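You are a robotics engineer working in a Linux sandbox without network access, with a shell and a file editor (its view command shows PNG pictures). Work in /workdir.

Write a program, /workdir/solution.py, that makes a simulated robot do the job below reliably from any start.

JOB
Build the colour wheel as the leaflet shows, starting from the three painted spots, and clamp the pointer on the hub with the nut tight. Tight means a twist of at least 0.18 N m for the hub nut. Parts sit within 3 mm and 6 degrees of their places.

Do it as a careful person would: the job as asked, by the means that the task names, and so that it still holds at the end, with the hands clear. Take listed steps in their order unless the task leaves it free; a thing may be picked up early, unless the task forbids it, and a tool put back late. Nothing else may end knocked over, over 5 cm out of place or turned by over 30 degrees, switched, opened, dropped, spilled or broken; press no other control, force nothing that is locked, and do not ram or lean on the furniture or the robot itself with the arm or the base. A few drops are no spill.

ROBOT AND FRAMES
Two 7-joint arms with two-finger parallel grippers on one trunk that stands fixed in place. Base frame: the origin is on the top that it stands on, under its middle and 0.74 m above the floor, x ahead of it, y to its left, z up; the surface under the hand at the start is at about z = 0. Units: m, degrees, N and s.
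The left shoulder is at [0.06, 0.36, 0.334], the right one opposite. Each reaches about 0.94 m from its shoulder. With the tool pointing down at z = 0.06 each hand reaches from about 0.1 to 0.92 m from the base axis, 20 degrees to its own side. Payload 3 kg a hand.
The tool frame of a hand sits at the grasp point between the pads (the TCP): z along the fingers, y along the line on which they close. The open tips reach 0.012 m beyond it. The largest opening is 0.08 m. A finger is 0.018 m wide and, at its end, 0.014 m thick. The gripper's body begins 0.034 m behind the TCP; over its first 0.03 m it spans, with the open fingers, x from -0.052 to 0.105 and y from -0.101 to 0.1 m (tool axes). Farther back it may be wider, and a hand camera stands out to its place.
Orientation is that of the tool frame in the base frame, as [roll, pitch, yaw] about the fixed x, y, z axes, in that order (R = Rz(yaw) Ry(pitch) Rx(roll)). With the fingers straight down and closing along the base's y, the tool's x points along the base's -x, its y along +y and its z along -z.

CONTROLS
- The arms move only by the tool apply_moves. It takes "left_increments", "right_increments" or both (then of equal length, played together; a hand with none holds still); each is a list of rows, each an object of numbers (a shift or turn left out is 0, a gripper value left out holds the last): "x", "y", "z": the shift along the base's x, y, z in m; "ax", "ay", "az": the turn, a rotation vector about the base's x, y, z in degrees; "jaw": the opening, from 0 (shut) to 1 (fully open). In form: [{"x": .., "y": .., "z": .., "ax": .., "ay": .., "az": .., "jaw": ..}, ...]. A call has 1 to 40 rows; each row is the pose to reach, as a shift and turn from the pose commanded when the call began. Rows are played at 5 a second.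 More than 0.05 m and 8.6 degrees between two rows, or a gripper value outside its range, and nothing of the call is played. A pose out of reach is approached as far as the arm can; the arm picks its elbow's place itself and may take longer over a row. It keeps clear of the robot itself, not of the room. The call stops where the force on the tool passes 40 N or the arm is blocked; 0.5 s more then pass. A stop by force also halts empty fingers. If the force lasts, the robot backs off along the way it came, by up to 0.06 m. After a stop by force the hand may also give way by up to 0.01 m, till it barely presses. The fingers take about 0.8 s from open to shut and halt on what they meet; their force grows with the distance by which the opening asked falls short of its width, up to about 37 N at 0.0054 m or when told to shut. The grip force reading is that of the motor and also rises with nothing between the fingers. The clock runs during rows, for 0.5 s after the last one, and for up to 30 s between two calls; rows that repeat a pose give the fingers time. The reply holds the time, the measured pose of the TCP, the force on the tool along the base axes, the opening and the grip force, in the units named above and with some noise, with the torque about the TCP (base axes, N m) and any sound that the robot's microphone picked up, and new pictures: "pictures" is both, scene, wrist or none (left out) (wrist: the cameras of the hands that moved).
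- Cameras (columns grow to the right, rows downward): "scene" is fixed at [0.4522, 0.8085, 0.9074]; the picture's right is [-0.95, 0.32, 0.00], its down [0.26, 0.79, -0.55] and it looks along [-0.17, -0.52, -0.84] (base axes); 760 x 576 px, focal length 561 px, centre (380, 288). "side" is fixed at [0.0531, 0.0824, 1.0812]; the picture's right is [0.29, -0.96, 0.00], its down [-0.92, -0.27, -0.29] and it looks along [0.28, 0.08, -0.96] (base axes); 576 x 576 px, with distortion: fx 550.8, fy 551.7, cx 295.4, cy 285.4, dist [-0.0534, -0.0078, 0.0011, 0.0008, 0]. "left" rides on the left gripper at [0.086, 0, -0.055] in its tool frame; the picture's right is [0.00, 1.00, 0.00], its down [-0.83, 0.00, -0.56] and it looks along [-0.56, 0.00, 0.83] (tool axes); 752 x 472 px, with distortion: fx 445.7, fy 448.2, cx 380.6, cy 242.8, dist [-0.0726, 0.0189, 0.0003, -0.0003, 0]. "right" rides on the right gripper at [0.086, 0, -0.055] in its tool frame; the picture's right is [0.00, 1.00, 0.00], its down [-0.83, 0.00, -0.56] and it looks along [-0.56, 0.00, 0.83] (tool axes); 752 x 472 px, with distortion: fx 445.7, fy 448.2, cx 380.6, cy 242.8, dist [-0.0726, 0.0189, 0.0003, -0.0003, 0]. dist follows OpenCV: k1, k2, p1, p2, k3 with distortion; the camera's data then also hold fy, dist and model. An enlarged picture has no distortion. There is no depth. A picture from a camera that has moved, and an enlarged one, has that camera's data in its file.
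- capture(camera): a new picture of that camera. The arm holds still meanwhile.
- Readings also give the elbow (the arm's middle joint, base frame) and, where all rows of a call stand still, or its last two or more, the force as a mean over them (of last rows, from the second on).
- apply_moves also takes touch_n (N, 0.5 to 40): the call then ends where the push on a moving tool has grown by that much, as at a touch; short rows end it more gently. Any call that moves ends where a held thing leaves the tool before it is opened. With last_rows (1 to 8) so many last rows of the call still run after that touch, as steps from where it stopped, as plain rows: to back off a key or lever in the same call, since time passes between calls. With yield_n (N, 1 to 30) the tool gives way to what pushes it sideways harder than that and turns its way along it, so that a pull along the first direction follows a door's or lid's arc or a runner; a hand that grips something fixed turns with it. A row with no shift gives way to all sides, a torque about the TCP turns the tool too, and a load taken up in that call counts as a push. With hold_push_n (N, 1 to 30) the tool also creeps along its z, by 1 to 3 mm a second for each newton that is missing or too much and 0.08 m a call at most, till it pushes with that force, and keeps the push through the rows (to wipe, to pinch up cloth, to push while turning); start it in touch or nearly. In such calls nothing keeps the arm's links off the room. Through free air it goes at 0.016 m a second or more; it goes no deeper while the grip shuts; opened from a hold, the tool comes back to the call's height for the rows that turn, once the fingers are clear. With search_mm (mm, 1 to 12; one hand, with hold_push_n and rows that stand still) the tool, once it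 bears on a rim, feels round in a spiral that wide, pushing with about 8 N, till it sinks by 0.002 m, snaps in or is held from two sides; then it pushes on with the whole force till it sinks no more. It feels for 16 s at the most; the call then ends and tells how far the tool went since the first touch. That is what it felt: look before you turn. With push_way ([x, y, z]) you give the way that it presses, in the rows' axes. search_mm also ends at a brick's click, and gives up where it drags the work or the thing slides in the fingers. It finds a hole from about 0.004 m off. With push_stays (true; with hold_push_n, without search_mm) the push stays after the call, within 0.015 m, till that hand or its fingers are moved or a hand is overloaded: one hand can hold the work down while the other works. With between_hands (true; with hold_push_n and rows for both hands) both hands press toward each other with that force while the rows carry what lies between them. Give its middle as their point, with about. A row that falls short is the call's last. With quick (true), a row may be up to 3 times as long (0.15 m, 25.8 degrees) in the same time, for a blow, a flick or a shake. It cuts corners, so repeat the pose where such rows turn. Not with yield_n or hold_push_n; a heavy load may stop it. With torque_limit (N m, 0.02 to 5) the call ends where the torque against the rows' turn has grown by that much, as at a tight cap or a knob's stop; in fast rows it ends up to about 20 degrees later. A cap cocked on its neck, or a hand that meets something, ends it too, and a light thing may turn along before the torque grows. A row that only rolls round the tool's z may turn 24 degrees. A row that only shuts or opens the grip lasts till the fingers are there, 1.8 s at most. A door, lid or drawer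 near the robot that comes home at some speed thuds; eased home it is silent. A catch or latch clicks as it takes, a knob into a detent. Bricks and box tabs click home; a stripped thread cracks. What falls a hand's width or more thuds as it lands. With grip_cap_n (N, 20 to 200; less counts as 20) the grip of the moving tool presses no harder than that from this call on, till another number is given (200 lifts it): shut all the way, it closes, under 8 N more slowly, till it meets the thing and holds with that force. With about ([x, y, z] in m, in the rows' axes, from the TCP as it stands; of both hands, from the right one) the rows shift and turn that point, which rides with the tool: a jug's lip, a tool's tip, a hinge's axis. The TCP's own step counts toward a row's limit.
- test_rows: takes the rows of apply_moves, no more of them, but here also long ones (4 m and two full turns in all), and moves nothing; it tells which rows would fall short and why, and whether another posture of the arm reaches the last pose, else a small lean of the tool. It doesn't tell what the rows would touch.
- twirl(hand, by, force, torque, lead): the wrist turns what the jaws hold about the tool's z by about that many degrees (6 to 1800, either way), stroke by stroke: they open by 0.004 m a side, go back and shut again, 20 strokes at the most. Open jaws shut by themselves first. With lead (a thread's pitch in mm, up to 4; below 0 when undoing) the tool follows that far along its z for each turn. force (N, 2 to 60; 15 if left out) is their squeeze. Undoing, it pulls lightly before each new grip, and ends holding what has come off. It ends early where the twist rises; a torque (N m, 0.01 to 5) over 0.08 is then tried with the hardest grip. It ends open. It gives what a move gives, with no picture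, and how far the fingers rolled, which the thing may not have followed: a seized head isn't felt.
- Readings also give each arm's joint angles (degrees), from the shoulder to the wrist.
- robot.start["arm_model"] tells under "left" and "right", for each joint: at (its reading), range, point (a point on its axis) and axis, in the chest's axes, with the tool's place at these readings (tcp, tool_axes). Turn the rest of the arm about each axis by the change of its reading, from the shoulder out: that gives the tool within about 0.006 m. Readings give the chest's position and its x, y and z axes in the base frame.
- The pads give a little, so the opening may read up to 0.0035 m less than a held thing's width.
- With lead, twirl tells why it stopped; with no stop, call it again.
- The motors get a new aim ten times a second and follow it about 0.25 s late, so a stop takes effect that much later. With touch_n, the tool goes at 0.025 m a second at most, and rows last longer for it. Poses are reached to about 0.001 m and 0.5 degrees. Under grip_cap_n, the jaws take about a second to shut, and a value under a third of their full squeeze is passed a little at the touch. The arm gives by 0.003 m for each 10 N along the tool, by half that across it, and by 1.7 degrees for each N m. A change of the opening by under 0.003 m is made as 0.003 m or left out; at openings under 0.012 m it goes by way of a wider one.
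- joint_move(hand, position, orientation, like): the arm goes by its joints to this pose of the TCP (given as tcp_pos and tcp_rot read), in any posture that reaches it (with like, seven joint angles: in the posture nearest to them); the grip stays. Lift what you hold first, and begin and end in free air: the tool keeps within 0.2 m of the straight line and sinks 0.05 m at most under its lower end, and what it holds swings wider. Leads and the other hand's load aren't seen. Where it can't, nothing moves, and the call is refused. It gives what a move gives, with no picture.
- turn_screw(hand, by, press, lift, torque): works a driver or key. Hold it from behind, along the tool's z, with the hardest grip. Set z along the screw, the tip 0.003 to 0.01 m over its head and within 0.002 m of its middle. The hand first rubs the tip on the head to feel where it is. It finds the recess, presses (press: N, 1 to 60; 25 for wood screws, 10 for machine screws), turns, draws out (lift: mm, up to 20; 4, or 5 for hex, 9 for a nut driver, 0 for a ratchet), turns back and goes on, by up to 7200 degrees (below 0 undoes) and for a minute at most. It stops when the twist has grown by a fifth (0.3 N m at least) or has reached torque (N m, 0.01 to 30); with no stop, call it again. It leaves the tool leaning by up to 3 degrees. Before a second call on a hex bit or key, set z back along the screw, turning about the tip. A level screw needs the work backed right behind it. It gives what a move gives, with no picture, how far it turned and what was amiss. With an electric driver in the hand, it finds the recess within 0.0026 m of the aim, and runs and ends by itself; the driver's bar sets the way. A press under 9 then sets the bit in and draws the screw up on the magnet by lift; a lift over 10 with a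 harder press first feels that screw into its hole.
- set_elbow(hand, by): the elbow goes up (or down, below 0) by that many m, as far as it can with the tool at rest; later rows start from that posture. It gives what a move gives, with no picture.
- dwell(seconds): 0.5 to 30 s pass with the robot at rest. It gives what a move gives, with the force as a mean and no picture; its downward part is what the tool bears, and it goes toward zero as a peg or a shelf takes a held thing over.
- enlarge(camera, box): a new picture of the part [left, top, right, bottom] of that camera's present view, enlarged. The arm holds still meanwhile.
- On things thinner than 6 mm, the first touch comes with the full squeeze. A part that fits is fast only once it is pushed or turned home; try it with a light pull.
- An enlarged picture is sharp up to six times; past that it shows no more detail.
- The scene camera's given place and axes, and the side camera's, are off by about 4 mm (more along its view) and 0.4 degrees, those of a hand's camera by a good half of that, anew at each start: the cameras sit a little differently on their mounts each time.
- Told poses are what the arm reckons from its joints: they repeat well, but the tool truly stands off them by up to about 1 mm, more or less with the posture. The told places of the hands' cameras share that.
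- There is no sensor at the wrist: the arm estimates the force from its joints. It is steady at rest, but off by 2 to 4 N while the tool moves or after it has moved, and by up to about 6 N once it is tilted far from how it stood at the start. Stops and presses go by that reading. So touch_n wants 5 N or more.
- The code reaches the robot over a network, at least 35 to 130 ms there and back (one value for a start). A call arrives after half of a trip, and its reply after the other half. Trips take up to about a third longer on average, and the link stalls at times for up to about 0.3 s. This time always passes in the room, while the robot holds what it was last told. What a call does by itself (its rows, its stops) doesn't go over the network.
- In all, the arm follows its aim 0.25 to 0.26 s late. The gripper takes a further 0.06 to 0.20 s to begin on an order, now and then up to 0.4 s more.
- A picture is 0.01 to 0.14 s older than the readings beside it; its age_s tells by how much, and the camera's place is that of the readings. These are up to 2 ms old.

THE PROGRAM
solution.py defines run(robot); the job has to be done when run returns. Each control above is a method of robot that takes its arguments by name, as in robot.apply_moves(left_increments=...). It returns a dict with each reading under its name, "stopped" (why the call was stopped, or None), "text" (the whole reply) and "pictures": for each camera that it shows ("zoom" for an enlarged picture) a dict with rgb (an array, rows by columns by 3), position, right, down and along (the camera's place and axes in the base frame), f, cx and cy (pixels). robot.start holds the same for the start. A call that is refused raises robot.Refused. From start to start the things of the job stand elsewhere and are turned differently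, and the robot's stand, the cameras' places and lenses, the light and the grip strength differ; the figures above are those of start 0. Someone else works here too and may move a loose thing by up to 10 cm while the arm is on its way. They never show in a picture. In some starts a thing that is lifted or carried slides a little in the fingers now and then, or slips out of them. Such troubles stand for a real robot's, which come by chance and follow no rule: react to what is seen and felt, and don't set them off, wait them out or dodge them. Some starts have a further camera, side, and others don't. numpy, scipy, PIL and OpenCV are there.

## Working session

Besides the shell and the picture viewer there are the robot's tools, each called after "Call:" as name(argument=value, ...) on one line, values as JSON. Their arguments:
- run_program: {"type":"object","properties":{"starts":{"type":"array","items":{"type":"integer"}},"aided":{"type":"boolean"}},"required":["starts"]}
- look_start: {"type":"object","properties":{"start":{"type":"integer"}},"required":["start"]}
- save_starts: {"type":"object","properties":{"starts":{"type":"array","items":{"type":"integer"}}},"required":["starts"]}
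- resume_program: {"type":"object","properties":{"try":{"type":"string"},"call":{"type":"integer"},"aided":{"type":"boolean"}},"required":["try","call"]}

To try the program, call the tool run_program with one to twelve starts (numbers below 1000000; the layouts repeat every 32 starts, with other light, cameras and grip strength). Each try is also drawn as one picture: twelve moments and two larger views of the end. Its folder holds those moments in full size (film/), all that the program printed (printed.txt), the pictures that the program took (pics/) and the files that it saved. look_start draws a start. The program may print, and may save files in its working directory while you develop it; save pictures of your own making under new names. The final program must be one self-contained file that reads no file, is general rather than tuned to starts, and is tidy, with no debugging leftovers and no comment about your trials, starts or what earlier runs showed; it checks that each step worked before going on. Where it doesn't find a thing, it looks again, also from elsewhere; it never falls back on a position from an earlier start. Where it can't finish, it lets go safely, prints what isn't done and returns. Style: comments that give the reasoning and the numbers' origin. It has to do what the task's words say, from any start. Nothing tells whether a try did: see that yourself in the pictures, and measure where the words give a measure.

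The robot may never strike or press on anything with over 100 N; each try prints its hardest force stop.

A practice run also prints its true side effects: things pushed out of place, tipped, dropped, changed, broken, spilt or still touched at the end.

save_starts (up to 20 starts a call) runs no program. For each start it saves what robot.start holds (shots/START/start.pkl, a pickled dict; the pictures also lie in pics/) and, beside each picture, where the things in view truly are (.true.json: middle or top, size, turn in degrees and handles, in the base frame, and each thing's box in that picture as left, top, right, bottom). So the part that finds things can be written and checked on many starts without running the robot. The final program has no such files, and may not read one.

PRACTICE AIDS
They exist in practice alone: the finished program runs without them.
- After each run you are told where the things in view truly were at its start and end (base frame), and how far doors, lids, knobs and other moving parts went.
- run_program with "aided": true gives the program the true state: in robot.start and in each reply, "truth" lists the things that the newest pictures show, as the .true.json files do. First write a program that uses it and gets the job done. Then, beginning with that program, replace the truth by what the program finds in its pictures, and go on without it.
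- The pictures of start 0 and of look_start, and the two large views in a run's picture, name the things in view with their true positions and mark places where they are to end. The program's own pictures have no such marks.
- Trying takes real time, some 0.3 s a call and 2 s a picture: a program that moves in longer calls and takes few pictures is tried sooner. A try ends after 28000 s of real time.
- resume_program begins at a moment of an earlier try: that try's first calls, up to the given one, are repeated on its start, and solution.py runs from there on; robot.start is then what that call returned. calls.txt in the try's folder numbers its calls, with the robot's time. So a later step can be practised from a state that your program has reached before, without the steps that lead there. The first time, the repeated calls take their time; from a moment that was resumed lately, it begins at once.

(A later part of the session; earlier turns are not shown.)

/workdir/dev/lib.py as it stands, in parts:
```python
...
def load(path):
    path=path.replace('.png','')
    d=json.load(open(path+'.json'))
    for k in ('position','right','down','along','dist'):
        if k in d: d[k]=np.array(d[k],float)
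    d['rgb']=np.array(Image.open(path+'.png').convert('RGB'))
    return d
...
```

```bash
cd /workdir && cat dev/t7.py; python3 - <<'E'
import pickle
for s in (0,6,20,29,31):
    L=pickle.load(open(f'runs/042_start{s}/log.pkl','rb')); print(s,[e['tag'] for e in L][-42:])
E
```

```text
exec(open('/workdir/dev/off.py').read())
run=sys.argv[1]; tags=sys.argv[2].split(',')
L=log_of(run); ims=[]
for e in L:
    if e['tag'] in tags:
        im=cv2.imdecode(e['pic']['png'],1).copy(); cv2.putText(im,e['tag'],(5,25),0,0.9,(255,0,255),2); ims.append(im)
        for t in e['truth'] or []:
            if len(sys.argv)>4 and t['name'].startswith(sys.argv[4]): print(e['tag'],t['name'],np.array(t['centre'])*1e3,t['yaw'],t['tilt'])
montage('dev/o.png',ims,2 if len(ims)<5 else 3,float(sys.argv[3]))
0 ['303', '311', '313', '318', '320', '323', '333', '337', '339', '342', '345', '348', '350', '353', '356', '358', '360', '362', '364', '366', '368', '370', '372', '374', '377', '380', '382', '385', '388', '391', '393', '395', '397', '400', '403', '406', '408', '411', '414', '416', '418', '420']
6 ['320', '325', '334', '336', '341', '345', '351', '353', '358', '361', '367', '369', '374', '379', '387', '393', '395', '397', '399', '404', '414', '416', '419', '429', '431', '434', '442', '444', '448', '460', '462', '464', '467', '469', '478', '481', '483', '485', '488', '492', '496', '500']
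20 ['304', '309', '312', '318', '320', '325', '330', '338', '342', '352', '354', '357', '362', '364', '367', '377', '379', '384', '386', '389', '399', '401', '406', '412', '414', '419', '422', '428', '430', '435', '439', '448', '450', '455', '458', '468', '470', '475', '478', '484', '486', '491']
29 ['525', '531', '533', '535', '537', '540', '550', '552', '555', '561', '567', '569', '572', '575', '577', '580', '583', '585', '590', '593', '596', '601', '604', '607', '611', '614', '617', '621', '624', '627', '632', '635', '638', '640', '645', '648', '651', '654', '660', '663', '665', '672']
31 ['589', '591', '594', '597', '599', '602', '613', '615', '617', '620', '622', '624', '628', '632', '636', '640', '643', '646', '648', '651', '653', '655', '657', '659', '661', '664', '666', '670', '673', '677', '679', '681', '683', '687', '690', '694', '696', '699', '701', '703', '705', '707']
```

```bash
cd /workdir && wc -l src/*.py && ls runs | tail -30 && cat src/80_job.py
```

```text
  106 src/00_head.py
   79 src/10_kin.py
   79 src/20_room.py
  222 src/30_arm.py
   86 src/40_parts.py
  291 src/50_view.py
   64 src/60_grips.py
  365 src/70_scene.py
  589 src/80_job.py
 1881 total
039_start22
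039_start24
039_start25
039_start26
039_start29
039_start30
039_start31
040_start0
040_start1
040_start10
040_start13
040_start19
040_start20
040_start29
040_start34
040_start37
040_start47
040_start6
040_start61
041_start10
041_start29
041_start47
042_start0
042_start10
042_start13
042_start19
042_start20
042_start29
042_start31
042_start6
# ---------------------------------------------------------------------------- the job

JAW_PLAY = 0.007  # the jaws open this much wider than a part to come down over it
RELEASE = 0.003   # and this much to let go, the smallest step that they make
PITCH = 0.0014    # of the stud's thread
STROKE = 120      # well under half a turn, so that the shortest way back is the way it came
PRESS = 0.004     # the arm gives this much under some 12 N, which keep the wheel from turning along
TWIST = 0.5       # N m: the reading scatters by up to 0.3, so this much proves the 0.18 asked
PATIENCE = 16     # actions in a row that may pass without a part getting to its place


def approach(tool):
    """The poses of a straight descent from carrying height."""
    return [raised(tool, max(CARRY - tool[2, 3], 0.04)), tool]


def descent_cost(arm, room, tool, opening, margin=0.0003):
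    """The cost of a descent to a tool pose, or None where hand or arm has no room for it."""
    poses = approach(tool)
    line = [raised(tool, h) for h in np.linspace(0, distance(*poses), 6)]
    if hand_clearance(room, line, hand_points(opening)).min() < margin:
        return None
    return min((cost for cost, _ in arm.postures(room, poses)), default=None)


class Job(Scene):
    def __init__(self, robot):
        super().__init__(robot)
        self.home = None       # the disc's heading at the start
        self.handled = None    # name of the part that was gone for last
        self.grip = None       # how the busy arm holds it
        self.used = Counter()  # how often a grip was tried, so that others get their turn
        self.tight = False     # whether the nut has been found tight
        self.most = 0          # the most parts that were in place so far
        self.idle = 0          # actions since then
        self.trouble = "no way forward is found"

    # ---- planning

    def gape(self, grip, pose):
        """The opening for coming down over a part. On the disc the stud leaves a finger little room."""
        return grip.width + (0.004 if self.on_disc(pose) else JAW_PLAY)

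    def picks(self, name, pose, firm=True, without=()):
        """Ways to take a part that lies at a pose, as (cost, arm, grip), the handy grips first."""
        rooms = {arm: self.room(arm, (name, *without)) for arm in self.arms}
        ways = [(grip.cost + 100 * self.used[name, arm, grip] + 15 * (arm is not self.busy), arm, grip)
                for grip in GRIPS[SHAPES[name]] if grip.firm or not firm for arm in self.arms]
        for cost, arm, grip in sorted(ways, key=lambda way: way[0]):
            extra = descent_cost(arm, rooms[arm], pose @ grip.tool, self.gape(grip, pose))
            if extra is not None:
                yield cost + extra, arm, grip

    def seats(self, name, arm, grip, disc, room):
        """Ways to put a held part in its place, as (cost, its pose in the disc's frame)."""
        goals = [self.places[name] @ spin(yaw) for yaw in range(0, 360, SHAPES[name].period)]
        costs = [descent_cost(arm, room, disc @ goal @ grip.tool, grip.width) for goal in goals]
        return [(cost, goal) for cost, goal in zip(costs, goals) if cost is not None]

    def seatable(self, name, disc):
        """Whether some arm gets at a part's place with some grip."""
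        rooms = {arm: self.room(arm, (name,), disc) for arm in self.arms}
        return any(self.seats(name, arm, grip, disc, rooms[arm])
                   for grip in GRIPS[SHAPES[name]] if grip.firm for arm in self.arms)

    def plan(self, name, pose):
        """The best of the first few picks that also get the part into its place, or None."""
        rooms, plans = {arm: self.room(arm, (name,)) for arm in self.arms}, []
        for cost, arm, grip in self.picks(name, pose):
            seats = self.seats(name, arm, grip, self.disc, rooms[arm])
            plans += [(cost + min(seat[0] for seat in seats), arm, grip)] if seats else []
            if len(plans) == 4:
                break
        return min(plans, key=lambda plan: plan[0], default=None)

    def free_spots(self, name):
        """Poses for putting a part down on the table with room round it, the nearest first."""
        taken = [place(pose, SHAPES[other].edge) for other, pose in self.loose.items()]
        taken += [place(self.disc, ring(DISC_RADIUS, 48)), self.disc[None, :3, 3]]
        spots = lattice(self.disc[0, 3] + np.arange(-0.12, 0.1, 0.02), np.arange(-0.4, 0.61, 0.02),
                        [self.resting(SHAPES[name])])
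        gaps = np.linalg.norm(spots[:, None, :2] - np.concatenate(taken)[:, :2], axis=2).min(1)
        outside = np.linalg.norm(spots - self.disc[:3, 3], axis=1) > DISC_RADIUS
        spots = spots[outside & (gaps > np.linalg.norm(SHAPES[name].top, axis=1).max() + 0.02)]
        # Both arms work best about half a metre from their columns.
        awkward = sum(np.abs(np.linalg.norm((spots - arm.chain.shoulder)[:, :2], axis=1) - 0.5) ** 2
                      for arm in self.arms)
        return [frame(spot) @ spin(yaw) for spot in spots[np.argsort(awkward)][::2] for yaw in range(0, 360, 45)]

    def drags(self, name):
        """Shifts that bring a part to where a grip fits, each with the parts in its way."""
        shape, lying = SHAPES[name], self.loose[name]
        pose = frame((*lying[:2, 3], self.resting(shape))) @ spin(heading(lying))
        room, corners, found = self.room(self.arms[0], self.loose), place(pose, shape.corners), []
        for shift in np.concatenate([ring(length, 16) for length in (0.035, 0.055, 0.075, 0.095)]):
            gaps = clearance(room, place(pose, shape.edge) + np.linspace(0, shift, 6)[:, None])
            if gaps[-1] < 0.004 or gaps.min() < min(gaps[0] - 0.001, 0.004):
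                continue
            way = next(self.picks(name, frame(shift) @ pose, False, self.loose), None)
            if way and way[2].cost < 100:
                lane = Solid(np.r_[corners + shift / 5, corners + shift], 0.003)
                found.append((shift, [other for other, at in self.loose.items() if other != name
                                      and lane.gap(place(at, SHAPES[other].edge)).min() < 0]))
        return sorted(found, key=lambda drag: len(drag[1]))

    def presses(self, name, shift):
        """Ways to draw a part along under one tip of the open hand, as (arm, tool poses).

        A tip gets 2 cm nearer to an obstacle than the TCP does. It bears near the part's middle:
        further ahead, the pull would tip the part over its leading edge.
        """
        tips = []
        # A roll of 5 degrees lifts the other tip 8 mm, clear of the neighbours.
        for lean, side, roll in itertools.product((0, 10, -10, 20, -20), (1, -1), (2, 5)):
            tilted = DOWN @ spin(lean, Y) @ spin(roll * side, X)
            bearing = (-PAD * np.sign(lean), side * (FULL_JAW / 2 + 0.01), TIP)
            tips.append(tilted @ frame(-np.array(bearing)))
        for ahead, arm in itertools.product((0, 0.004, 0.008), self.arms):
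            room, spot = self.room(arm, (name,)), self.loose[name][:3, 3] + ahead * unit(shift)
            tools = np.array([frame(spot) @ spin(yaw) @ tip for yaw in range(0, 360, 6) for tip in tips])
            gaps = np.min([hand_clearance(room, frame(k * shift - 0.003 * Z) @ tools, hand_points(FULL_JAW))
                           for k in (0, 0.5, 1)], 0)
            for i in np.argsort(-gaps)[:min(np.sum(gaps > 0.001), 30)]:
                poses = [raised(tools[i], 0.04), tools[i], frame(shift) @ tools[i]]
                if arm.postures(room, poses):
                    yield arm, poses
                    break

    # ---- handling

    def glance(self, name, arm):
        """Look at a part from close by; tells whether it lies about where it was thought to."""
        shape, expected = SHAPES[name], self.loose[name]
        view = arm.look()
        self.notice([view], [expected[2, 3] - self.resting(shape)])
        fit = self.fit_close(view, name)
        if fit.quality < SURE:
            raise Setback(f"the {name} is not where it was")
        pose = fit.pose
        pose = pose @ spin(shape.period * round(wrap(heading(expected) - heading(pose)) / shape.period))
        if slant(pose) < 3:  # within the error of the fit
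            pose = frame(pose[:3, 3]) @ spin(heading(pose))
        self.loose[name] = pose
        self.note("pick", view, name=name, q=fit.quality, pose=pose)
        return distance(pose, expected) < 0.012 and abs(wrap(heading(pose) - heading(expected))) < 15

    def disturbed(self, arm):
        """Whether a look shows that someone has moved a part, maybe to where the hand is going."""
        known = dict(self.loose)
        self.notice([arm.look()])
        if arm.load is not None:
            self.loose.pop(self.handled, None)
        return any(distance(known[name], self.loose[name]) > 0.01 for name in known)

    def drag(self, name, shift):
        """Draw a part out of a tight corner under a finger tip. False if no hand gets there."""
        self.handled = name
        for arm, poses in self.presses(name, shift):
            if self.go(arm, [(0, poses)]) is not None:
                break
        else:
            return False
        _, start, end = poses
        self.note("drag", None, name=name, arm=arm.side, shift=shift * 1e3, tool=start)
        arm.set_jaw(FULL_JAW)
        if self.disturbed(arm):
            return True
        arm.slide(raised(start, 0.012))
        left = arm.lower(start, 0.008)
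        self.note("pressed", None, left=left * 1e3, force=arm.force)
        if not arm.stopped or abs(left) > 0.005:
            raise Setback(f"the finger did not come down on the {name}")
        # Pressing by a set depth, the tip cannot dig in if it slides off.
        arm.play([{"z": -PRESS / 2}])
        arm.play(arm.rows(frame(shift) @ arm.pose, 0.004), touch_n=1.5 * TOUCH)
        self.note("dragged", None, off=(arm.pose - end)[:3, 3] * 1e3, force=arm.force, q=arm.q)
        self.loose[name] = frame((arm.pose - start)[:3, 3] * (1, 1, 0)) @ self.loose[name]
        arm.rise()
        self.hunt(name, self.loose[name][:3, 3])
        return True

    def pick(self, name, arm, grip):
        """Look at a part from close by and take it, unless the look calls for a new plan."""
        self.handled = name
        self.used[name, arm, grip] += 1
        self.note("plan", None, name=name, arm=arm.side, cost=grip.cost, firm=grip.firm)
        if self.go(arm, [(0, approach(self.loose[name] @ grip.tool))]) is None:
            return
        gape = self.gape(grip, self.loose[name])
        arm.set_jaw(gape)
        unmoved, tool = self.glance(name, arm), self.loose[name] @ grip.tool
        if not unmoved or descent_cost(arm, self.room(arm, (name,)), tool, gape) is None:
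            self.used[name, arm, grip] -= 1
            return
        arm.slide(raised(tool, 0.015))
        arm.lower(tool)
        self.note("down", None, off=unscrew(inv(tool) @ arm.pose) * [1e3, 1e3, 1e3, 1, 1, 1], q=arm.q)
        if distance(arm.pose, tool) > 0.0025:
            raise Setback(f"the fingers did not get down over the {name}")
        arm.set_jaw(0)
        self.note("shut", None, d=(arm.opening - grip.width) * 1e3, force=arm.force)
        if not -0.007 < arm.opening - grip.width < 0.003:
            arm.set_jaw(gape)
            raise Setback(f"the fingers did not close on the {name}")
        arm.load, self.grip = place(inv(grip.tool), SHAPES[name].corners), grip
        del self.loose[name]
        arm.rise()

    def measure_grip(self, arm, view):
        """Fit the held part in a view, and correct the grip by how it really sits in the fingers."""
        shape, guess = SHAPES[self.handled], inv(self.grip.tool)
        # The pads fix the part across the fingers; along them it may have slid or tipped.
        across = np.abs(guess[1, :3]) > 0.7
        unhidden = view.unhidden()

        def fit_from(slide, free):
            spread = np.r_[np.where(across, 0.0005, 0.0004 * free), np.where(across, 0.6 * free, 0.3)]
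            return fit_part(view, shape, view.tool @ slide @ guess, spread, 0.003, unhidden)

        slides = [frame((x, 0, z)) @ spin(tip, Y) for tip in (0, 8, -8)
                  for x in (0, 0.004, -0.004, 0.008, -0.008) for z in (0, 0.003)]
        fit = best_fit(fit_from(*start) for start in [(frame(), 1)] + [(slide, 5) for slide in slides])
        self.note("held", view, name=self.handled, q=fit.quality, pose=fit.pose, d=unscrew(inv(view.tool @ guess) @ fit.pose) * [1e3, 1e3, 1e3, 1, 1, 1])
        if fit.quality < 0.7:  # less than SURE, since the wheel behind it may have its colour
            self.grip = replace(self.grip, firm=False)
            raise Setback(f"the {self.handled} does not sit well in the fingers")
        self.grip = replace(self.grip, tool=inv(fit.pose) @ view.tool)
        arm.load = place(inv(self.grip.tool), shape.corners)

    def let_go(self, arm, play):
        arm.load = None
        for _ in range(3):  # a stop by force halts the fingers too
            arm.set_jaw(self.grip.width + play)
            if not arm.stopped:
                break
        arm.rise()

    def aim(self, arm, goal, height):
        """Hold the part so high over its place, by what the camera shows of both.

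        Returns the tool pose that seats it, or None where it has slid too far in the fingers.
        """
        view = arm.look()
        self.measure_grip(arm, view)
        self.follow_disc(view)
        tool = self.disc @ goal @ self.grip.tool
        if descent_cost(arm, self.room(arm), tool, self.grip.width, -0.001) is None:
            return None
        arm.slide(raised(tool, height))
        self.note("align", None, off=unscrew(inv(raised(tool, height)) @ arm.pose) * [1e3, 1e3, 1e3, 1, 1, 1])
        return tool

    def insert(self, arm, goal):
        """Lower the held part into its place. Returns False where this grip will not do for it."""
        shape = SHAPES[self.handled]
        # How far above its place the part meets the ribs or the stud's tip.
        entry = -FLOOR if shape in RINGS else STUD[1] - goal[2, 3] + shape.thickness
        # The nut only slides on as far as the thread, about half of the way.
        enough = entry - 0.003 if shape is NUT else 0.002
        for tries in range(3):
            if tries:
                arm.play([{"z": 0.012}])
            elif self.aim(arm, goal, entry + 0.01) is None:
< truncated lines 305-336 >
...it stands fast.

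        Then the fingers slide round it, and its corners force them apart. That takes the squeeze
        times the flat's 7 mm plus the pads' friction times the nut's 27 mm: with a weak grip of
        22 N and a friction as low as 0.2, still 0.27 N m.
        """
        width, fast = GRIPS[NUT][0].width, False
        arm.play(arm.rows(tool))
        arm.slide(tool)  # once more, for what the arm gave under the last stroke's load
        arm.play([{"jaw": 0.0}, {"z": -PRESS}])
        if abs(arm.opening - width) > 0.004:
            arm.set_jaw(width + JAW_PLAY)
            raise Setback("the fingers did not close on the nut")
        narrowest = arm.opening; seen = [arm.opening * 1e3]
        for step in steps:
            arm.play([{"az": -angle, "z": -angle / 360 * PITCH}
                      for angle in np.linspace(0, step, step // 8 + 2)[1:].tolist()], torque_limit=TWIST)
            narrowest = min(narrowest, arm.opening); seen.append(arm.opening * 1e3)
            fast = arm.opening > narrowest + 0.0009 or "torque" in (arm.stopped or "")
            if fast or arm.stopped:
                break
        self.note("stroke", None, jaw=" ".join(f"{s:.1f}" for s in seen), fast=fast, by=wrap(heading(arm.pose) - heading(tool)), off=(arm.pose - tool)[:3, 3] * 1e3, force=arm.force, q=arm.q)
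        stopped = arm.stopped
        arm.play([{"z": PRESS - 0.001}, {"z": PRESS - 0.001, "jaw": (width + JAW_PLAY) / FULL_JAW}])
        if stopped and not fast:
            raise Setback(stopped)
        return fast

    def tighten(self):
        """Run the nut down its thread in long strokes, and go on in small steps till it stands fast."""
        grip, self.handled = GRIPS[NUT][0], "nut"
        tools = [self.disc @ self.places["nut"] @ spin(yaw) @ grip.tool for yaw in range(0, 360, 30)]
        # The wrist needs room for a stroke, and for lining up with the nut's flats.
        rolls = range(-15, STROKE + 16, 30)
        plans = [(0, approach(tool) + [tool @ spin(roll) for roll in rolls]) for tool in tools]
        arms = sorted(self.arms, key=lambda arm: abs(np.linalg.norm(self.disc[:3, 3] - arm.chain.shoulder) - 0.6))
        arm = next((arm for arm in arms if self.go(arm, plans) is not None), None)
        if arm is None:
            raise Stuck("no hand can turn the nut")
        arm.set_jaw(grip.width + JAW_PLAY)
        view = arm.look()
        self.follow_disc(view, 0.002)
        goal = self.disc @ self.places["nut"]
        fit = max((fit_part(view, NUT, raised(goal, height) @ spin(yaw), (0.0005, 0.0005, 0.002, 0.5, 0.5, 5),
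                            0.003, view.unhidden()) for height in (0, 0.0035, 0.007) for yaw in (0, 10, 20)),
                  key=lambda fit: fit.quality * fit.support)
        pose = fit.pose
        self.note("nut", view, pose=pose, q=fit.quality, goal=goal)
        if fit.quality < 0.7:
            self.loose["nut"] = self.disc @ self.seated.pop("nut")
            raise Setback("the nut is not on the stud")
        tool = goal @ spin(heading(pose) - heading(goal)) @ grip.tool
        tool = tool @ spin(NUT.period * round(wrap(heading(tool) - heading(arm.pose)) / NUT.period))
        left, lead = pose[2, 3] - goal[2, 3], PITCH * STROKE / 360
        while left > lead + 0.0005:  # the picture gives the height to 0.5 mm
            self.stroke(arm, raised(tool, left), [STROKE])
            left -= lead
        # Up to four more turns, in quarters. The nut must stand fast in two of them.
        quarters = (self.stroke(arm, raised(tool, max(left - k * PITCH / 4, 0)), [9] * 10) for k in range(16))
        fast = any(quarters) and any(quarters)
        arm.rise()
        self.tight = fast and self.sits(arm, "nut")
        if not self.tight:
            raise Setback("the nut does not come tight on the pointer")

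    def set_down(self, arm):
        """Put the held part on the table, if possible so that it can go from there to its place."""
        name, room = self.handled, self.room(arm)
        wanted = self.seatable(name, self.disc)
        poses = (pose for pose in self.free_spots(name)
                 if descent_cost(arm, room, pose @ self.grip.tool, self.grip.width + JAW_PLAY) is not None)
        poses = list(itertools.islice(poses, 40))
        handy = (pose for pose in poses
                 if (self.plan(name, pose) if wanted else next(self.picks(name, pose), None)))
        for pose in itertools.chain(itertools.islice(handy, 3), poses[:3]):
            tool = pose @ self.grip.tool
            if self.go(arm, [(0, approach(tool))]) is not None:
                break
        else:
            raise Setback(f"there is no place to put the {name} down")
        if self.disturbed(arm):
            return
        arm.slide(raised(tool, 0.02))
        left = arm.lower(tool, 0.006)  # beside the mat the table is 4 mm lower
        self.note("put", None, name=name, pose=pose, left=left * 1e3)
        self.loose[name] = raised(pose, left + 0.002)
        self.let_go(arm, JAW_PLAY)

    def turn_disc(self, angle):
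        """Turn the disc on its mat, by the six-sided rib round the hub."""
        width = 2 * RINGS[TINT][1] + RIB
        ways = []
        for arm, k in itertools.product(self.arms, range(6)):
            grip = spin(30 + 60 * k) @ frame((FLOOR + TIP) * Z) @ DOWN
            hover = raised(self.disc @ grip, 0.001 - FLOOR)
            if descent_cost(arm, self.room(arm), hover, width + JAW_PLAY) is not None:
                poses = approach(hover) + [hover @ spin(-a) for a in np.linspace(0, angle, 10)]
                ways += [(cost + 15 * (arm is not self.busy), arm, grip, poses)
                         for cost, _ in arm.postures(self.room(arm), poses)[:1]]
        for _, arm, grip, poses in sorted(ways, key=lambda way: way[0]):
            if self.go(arm, [(0, poses)]) is not None:
                break
        else:
            raise Stuck("no hand gets at the disc to turn it")
        self.handled = None
        arm.set_jaw(width + JAW_PLAY)
        self.follow_disc(arm.look())
        arm.slide(raised(self.disc @ grip, 0.012))
        left = arm.lower(self.disc @ grip, 0.002)
        self.note("rib", None, left=left * 1e3, angle=angle)
        if left > 0.002:
            raise Setback("the fingers did not get down beside the rib")
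        arm.slide(raised(arm.pose, 0.0012))
        arm.set_jaw(0)
        self.note("rib shut", None, d=(arm.opening - width) * 1e3)
        before = arm.pose
        if abs(arm.opening - width) < 0.005:
            arm.play(arm.rows(frame(before[:3, 3]) @ spin(angle) @ frame(rot=before[:3, :3])))
        self.disc = self.disc @ spin(wrap(heading(arm.pose) - heading(before)))
        self.note("turned", None, d=(arm.opening - width) * 1e3, by=wrap(heading(arm.pose) - heading(before)))
        arm.set_jaw(width + JAW_PLAY)
        arm.rise()
        self.follow_disc(arm.look(), 0.002)

    def best_turn(self, names, headings):
        """The turn to one of these headings that brings most of these parts' places into reach.

        A place counts fully only if it stays in reach 10 degrees to either side.
        """
        headings = np.r_[headings[0] - 10, headings, headings[-1] + 10]
        angles = wrap(headings + self.home - heading(self.disc))
        reach = np.array([[self.seatable(name, self.disc @ spin(a)) for name in names] for a in angles])
        score = reach[1:-1].sum(1) + (reach[:-2] & reach[1:-1] & reach[2:]).sum(1) - np.abs(headings[1:-1]) / 200
        self.note("turns", None, score=score, angles=angles)
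        return angles[1 + score.argmax()]

    # ---- the course of the work

    def advance(self, names):
        """Do the next thing that brings one of these parts nearer to its place."""
        arm = self.busy
        if arm and arm.load is not None:
            fit = self.handled in names and self.grip.firm
            seats = fit and self.seats(self.handled, arm, self.grip, self.disc, self.room(arm))
            return self.seat(arm, seats) if seats else self.set_down(arm)
        for name in PARTS.keys() - self.loose.keys() - self.seated.keys():
            return self.hunt(name)
        if strays := [name for name, pose in self.loose.items() if self.on_disc(pose) and name not in names]:
            return self.make_way(strays)
        # The tints will cover the rib that the disc is turned by, so it goes back before them.
        late = SHAPES[names[0]] is not HUE
        headings = np.arange(-20, 21, 10) if late else np.arange(-120, 121, 10)
        if late and abs(wrap(heading(self.disc) - self.home)) > 25:
            return self.turn_disc(self.best_turn(names, headings))
        ready = [name for name in names if self.seatable(name, self.disc)]
        if not ready:
            return self.turn_disc(self.best_turn(names, headings))
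        for name in ready:
            if plan := self.plan(name, self.loose[name]):
                return self.pick(name, *plan[1:])
        self.make_way(ready)

    def lift(self, name):
        """Take a part with any grip that fits, to put it down elsewhere. False if none does."""
        way = next(self.picks(name, self.loose[name], False), None)
        if way:
            self.pick(name, *way[1:])
        return way is not None

    def make_way(self, names):
        """None of these parts can go straight to its place: shift one, or a neighbour of it."""
        if any(self.lift(name) for name in names):
            return
        for name, other in itertools.product(names, self.loose):
            if (distance(self.loose[name], self.loose[other]) < 0.12
                    and next(self.picks(name, self.loose[name], False, [other]), None) and self.lift(other)):
                return
        for name in names:
            for shift, others in self.drags(name):
                if self.lift(others[0]) if others else self.drag(name, shift):
                    return
        self.handled = names[0]
        raise Setback(f"no hand gets at the {names[0]}")

    def inspect(self, names):
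        """Check seated parts from above; a doubtful one gets a look from two more sides."""
        arm, doubtful = self.busy or self.arms[0], list(names)
        for yaws in ((90, 60, 120), (0, 180, 330, 210), (270, 240, 300)):
            point = np.mean([(self.disc @ self.seated[name])[:3, 3] for name in doubtful], 0)
            if view := self.look_at(arm, point, 0.3 if len(doubtful) > 1 else 0.2, yaws):
                self.follow_disc(view, 0.002)
                doubtful = [name for name in doubtful if self.proud(view, name) == np.inf]
            if not doubtful:
                return
        self.reject(doubtful)

    def reject(self, names):
        """Count parts as loose again that were found out of their places."""
        clamped = "nut" in self.seated
        # Unless it is clamped, the pointer comes off again, to let the hand get at the tiles.
        for name in names + ["pointer"] * (not clamped):
            if name in self.seated:
                self.loose[name] = self.disc @ self.seated.pop(name)
        if clamped and not self.seated.keys() >= {"pointer", "nut"}:
            raise Stuck("the pointer is clamped out of its place")
        self.handled = names[0]
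        raise Setback(f"the {self.handled} is not in its place")

    def take_stock(self):
        """After a setback: get clear, then find the disc and the part in question again."""
        arm, name = self.busy or self.arms[0], self.handled
        last = self.loose.get(name, arm.pose)[:3, 3]
        if arm.pose[2, 3] < CARRY + 0.03:
            arm.rise()
        self.find_disc(arm)
        if arm.load is not None or name is None or name in self.seated:
            return
        # A part that slipped out right above its place has most likely dropped into it.
        spot = (self.disc @ self.places[name])[:3, 3]
        above = name not in self.loose and np.linalg.norm((last - spot)[:2]) < 0.02
        if above and self.go(arm, [(0, [camera_over(spot, 0.15, yaw, 34)]) for yaw in range(0, 360, 30)]) is not None:
            self.confirm(arm, name, self.places[name])
        else:
            self.hunt(name, last)

    def attempt(self, action, *arguments):
        """Do an action; after a setback take stock and do it anew, as long as the work gets on."""
        for tries in itertools.count():
            self.idle = self.idle + 1 if len(self.seated) <= self.most else 0
            self.most = max(self.most, len(self.seated))
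            try:
                if self.idle > PATIENCE:
                    raise Stuck(self.trouble)
                if tries:
                    self.take_stock()
                return action(*arguments)
            except Setback as setback:
                self.trouble = str(setback)
                self.note("SETBACK", None, why=str(setback))

    def build(self):
        for arm in self.arms:
            # The hands may start close to the leaflet, which leans away: back and up is free.
            x, y, z = arm.pose[:3, 3]
            arm.play(arm.rows(frame((min(x, 0.44), y, max(z, 0.36)), arm.pose[:3, :3])))
            arm.rest = arm.q
        self.busy = self.arms[1]  # so that it is sent to rest before the other one moves
        self.attempt(self.survey)
        self.home = heading(self.disc)
        self.go_on()

    def go_on(self):
        for count in range(1, len(STEPS) + 1):
            while self.attempt(self.work_on, STEPS[:count]):
                pass

    def work_on(self, steps):
        """One action on the first unfinished step; once none is left, a check of all. False if done."""
        self.note("state", None)
        for step in steps:
            if names := [name for name in step if name not in self.seated]:
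                self.advance(names)
                return True
        if "nut" in self.seated and not self.tight:
            self.tighten()
            return True
        self.inspect(self.seated)
        return False

    def wind_up(self):
        """Lay down what is still held, at worst straight below the hand, and get the hand clear."""
        if (arm := self.busy) is None:
            return
        with suppress(Setback):
            if arm.load is not None:
                self.set_down(arm)
        with suppress(Setback):
            if arm.load is not None:
                arm.lower(raised(arm.pose, -arm.pose[2, 3]))
                self.let_go(arm, JAW_PLAY)
        with suppress(Setback):
            if arm.pose[2, 3] < CARRY + 0.03:
                arm.rise()
            self.park(arm)


def run(robot):
    job = Job(robot)
    try:
        job.build()
        print("The wheel is built and the nut is tight.")
    except Exception as trouble:  # whatever it is, the hands must not be left in the work
        undone = [name for name in PARTS if name not in job.seated or name == "nut" and not job.tight]
        print(f"Stopped: {trouble}. Not done:", ", ".join(undone))
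    job.wind_up()
```

```bash
cd /workdir && sed -n 222,285p src/80_job.py
```

```text
        fit = best_fit(fit_from(*start) for start in [(frame(), 1)] + [(slide, 5) for slide in slides])
        self.note("held", view, name=self.handled, q=fit.quality, pose=fit.pose, d=unscrew(inv(view.tool @ guess) @ fit.pose) * [1e3, 1e3, 1e3, 1, 1, 1])
        if fit.quality < 0.7:  # less than SURE, since the wheel behind it may have its colour
            self.grip = replace(self.grip, firm=False)
            raise Setback(f"the {self.handled} does not sit well in the fingers")
        self.grip = replace(self.grip, tool=inv(fit.pose) @ view.tool)
        arm.load = place(inv(self.grip.tool), shape.corners)

    def let_go(self, arm, play):
        arm.load = None
        for _ in range(3):  # a stop by force halts the fingers too
            arm.set_jaw(self.grip.width + play)
            if not arm.stopped:
                break
        arm.rise()

    def aim(self, arm, goal, height):
        """Hold the part so high over its place, by what the camera shows of both.

        Returns the tool pose that seats it, or None where it has slid too far in the fingers.
        """
        view = arm.look()
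        self.measure_grip(arm, view)
        self.follow_disc(view)
        tool = self.disc @ goal @ self.grip.tool
        if descent_cost(arm, self.room(arm), tool, self.grip.width, -0.001) is None:
            return None
        arm.slide(raised(tool, height))
        self.note("align", None, off=unscrew(inv(raised(tool, height)) @ arm.pose) * [1e3, 1e3, 1e3, 1, 1, 1])
        return tool

    def insert(self, arm, goal):
        """Lower the held part into its place. Returns False where this grip will not do for it."""
        shape = SHAPES[self.handled]
        # How far above its place the part meets the ribs or the stud's tip.
        entry = -FLOOR if shape in RINGS else STUD[1] - goal[2, 3] + shape.thickness
        # The nut only slides on as far as the thread, about half of the way.
        enough = entry - 0.003 if shape is NUT else 0.002
        for tries in range(3):
            if tries:
                arm.play([{"z": 0.012}])
            elif self.aim(arm, goal, entry + 0.01) is None:
                return False
            if (tool := self.aim(arm, goal, entry + 0.003)) is None:
                return False
            left = arm.lower(tool, 0.001)
            self.note("in", None, left=left * 1e3, off=unscrew(inv(tool) @ arm.pose) * [1e3, 1e3, 1e3, 1, 1, 1], force=arm.force, q=arm.q)
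            if left < enough:
                return True
        # Feeling for the way in comes last, because it may drag the disc along.
        arm.play([{"z": 0.0}] * 3, hold_push_n=8, search_mm=3, push_way=[0, 0, -1])
        self.note("searched", None, off=unscrew(inv(tool) @ arm.pose) * [1e3, 1e3, 1e3, 1, 1, 1], force=arm.force)
        if arm.pose[2, 3] - tool[2, 3] > enough:
            raise Setback(f"the {self.handled} did not go in")
        return True

    def seat(self, arm, seats):
        """Bring the held part to its place, put it in, and check it from close by."""
        name = self.handled
        taken = self.go(arm, [(cost, approach(self.disc @ goal @ self.grip.tool)) for cost, goal in seats])
        if taken is None or not self.insert(arm, seats[taken][1]):
            self.grip = replace(self.grip, firm=False)
            return arm.rise()
        self.let_go(arm, RELEASE)
```

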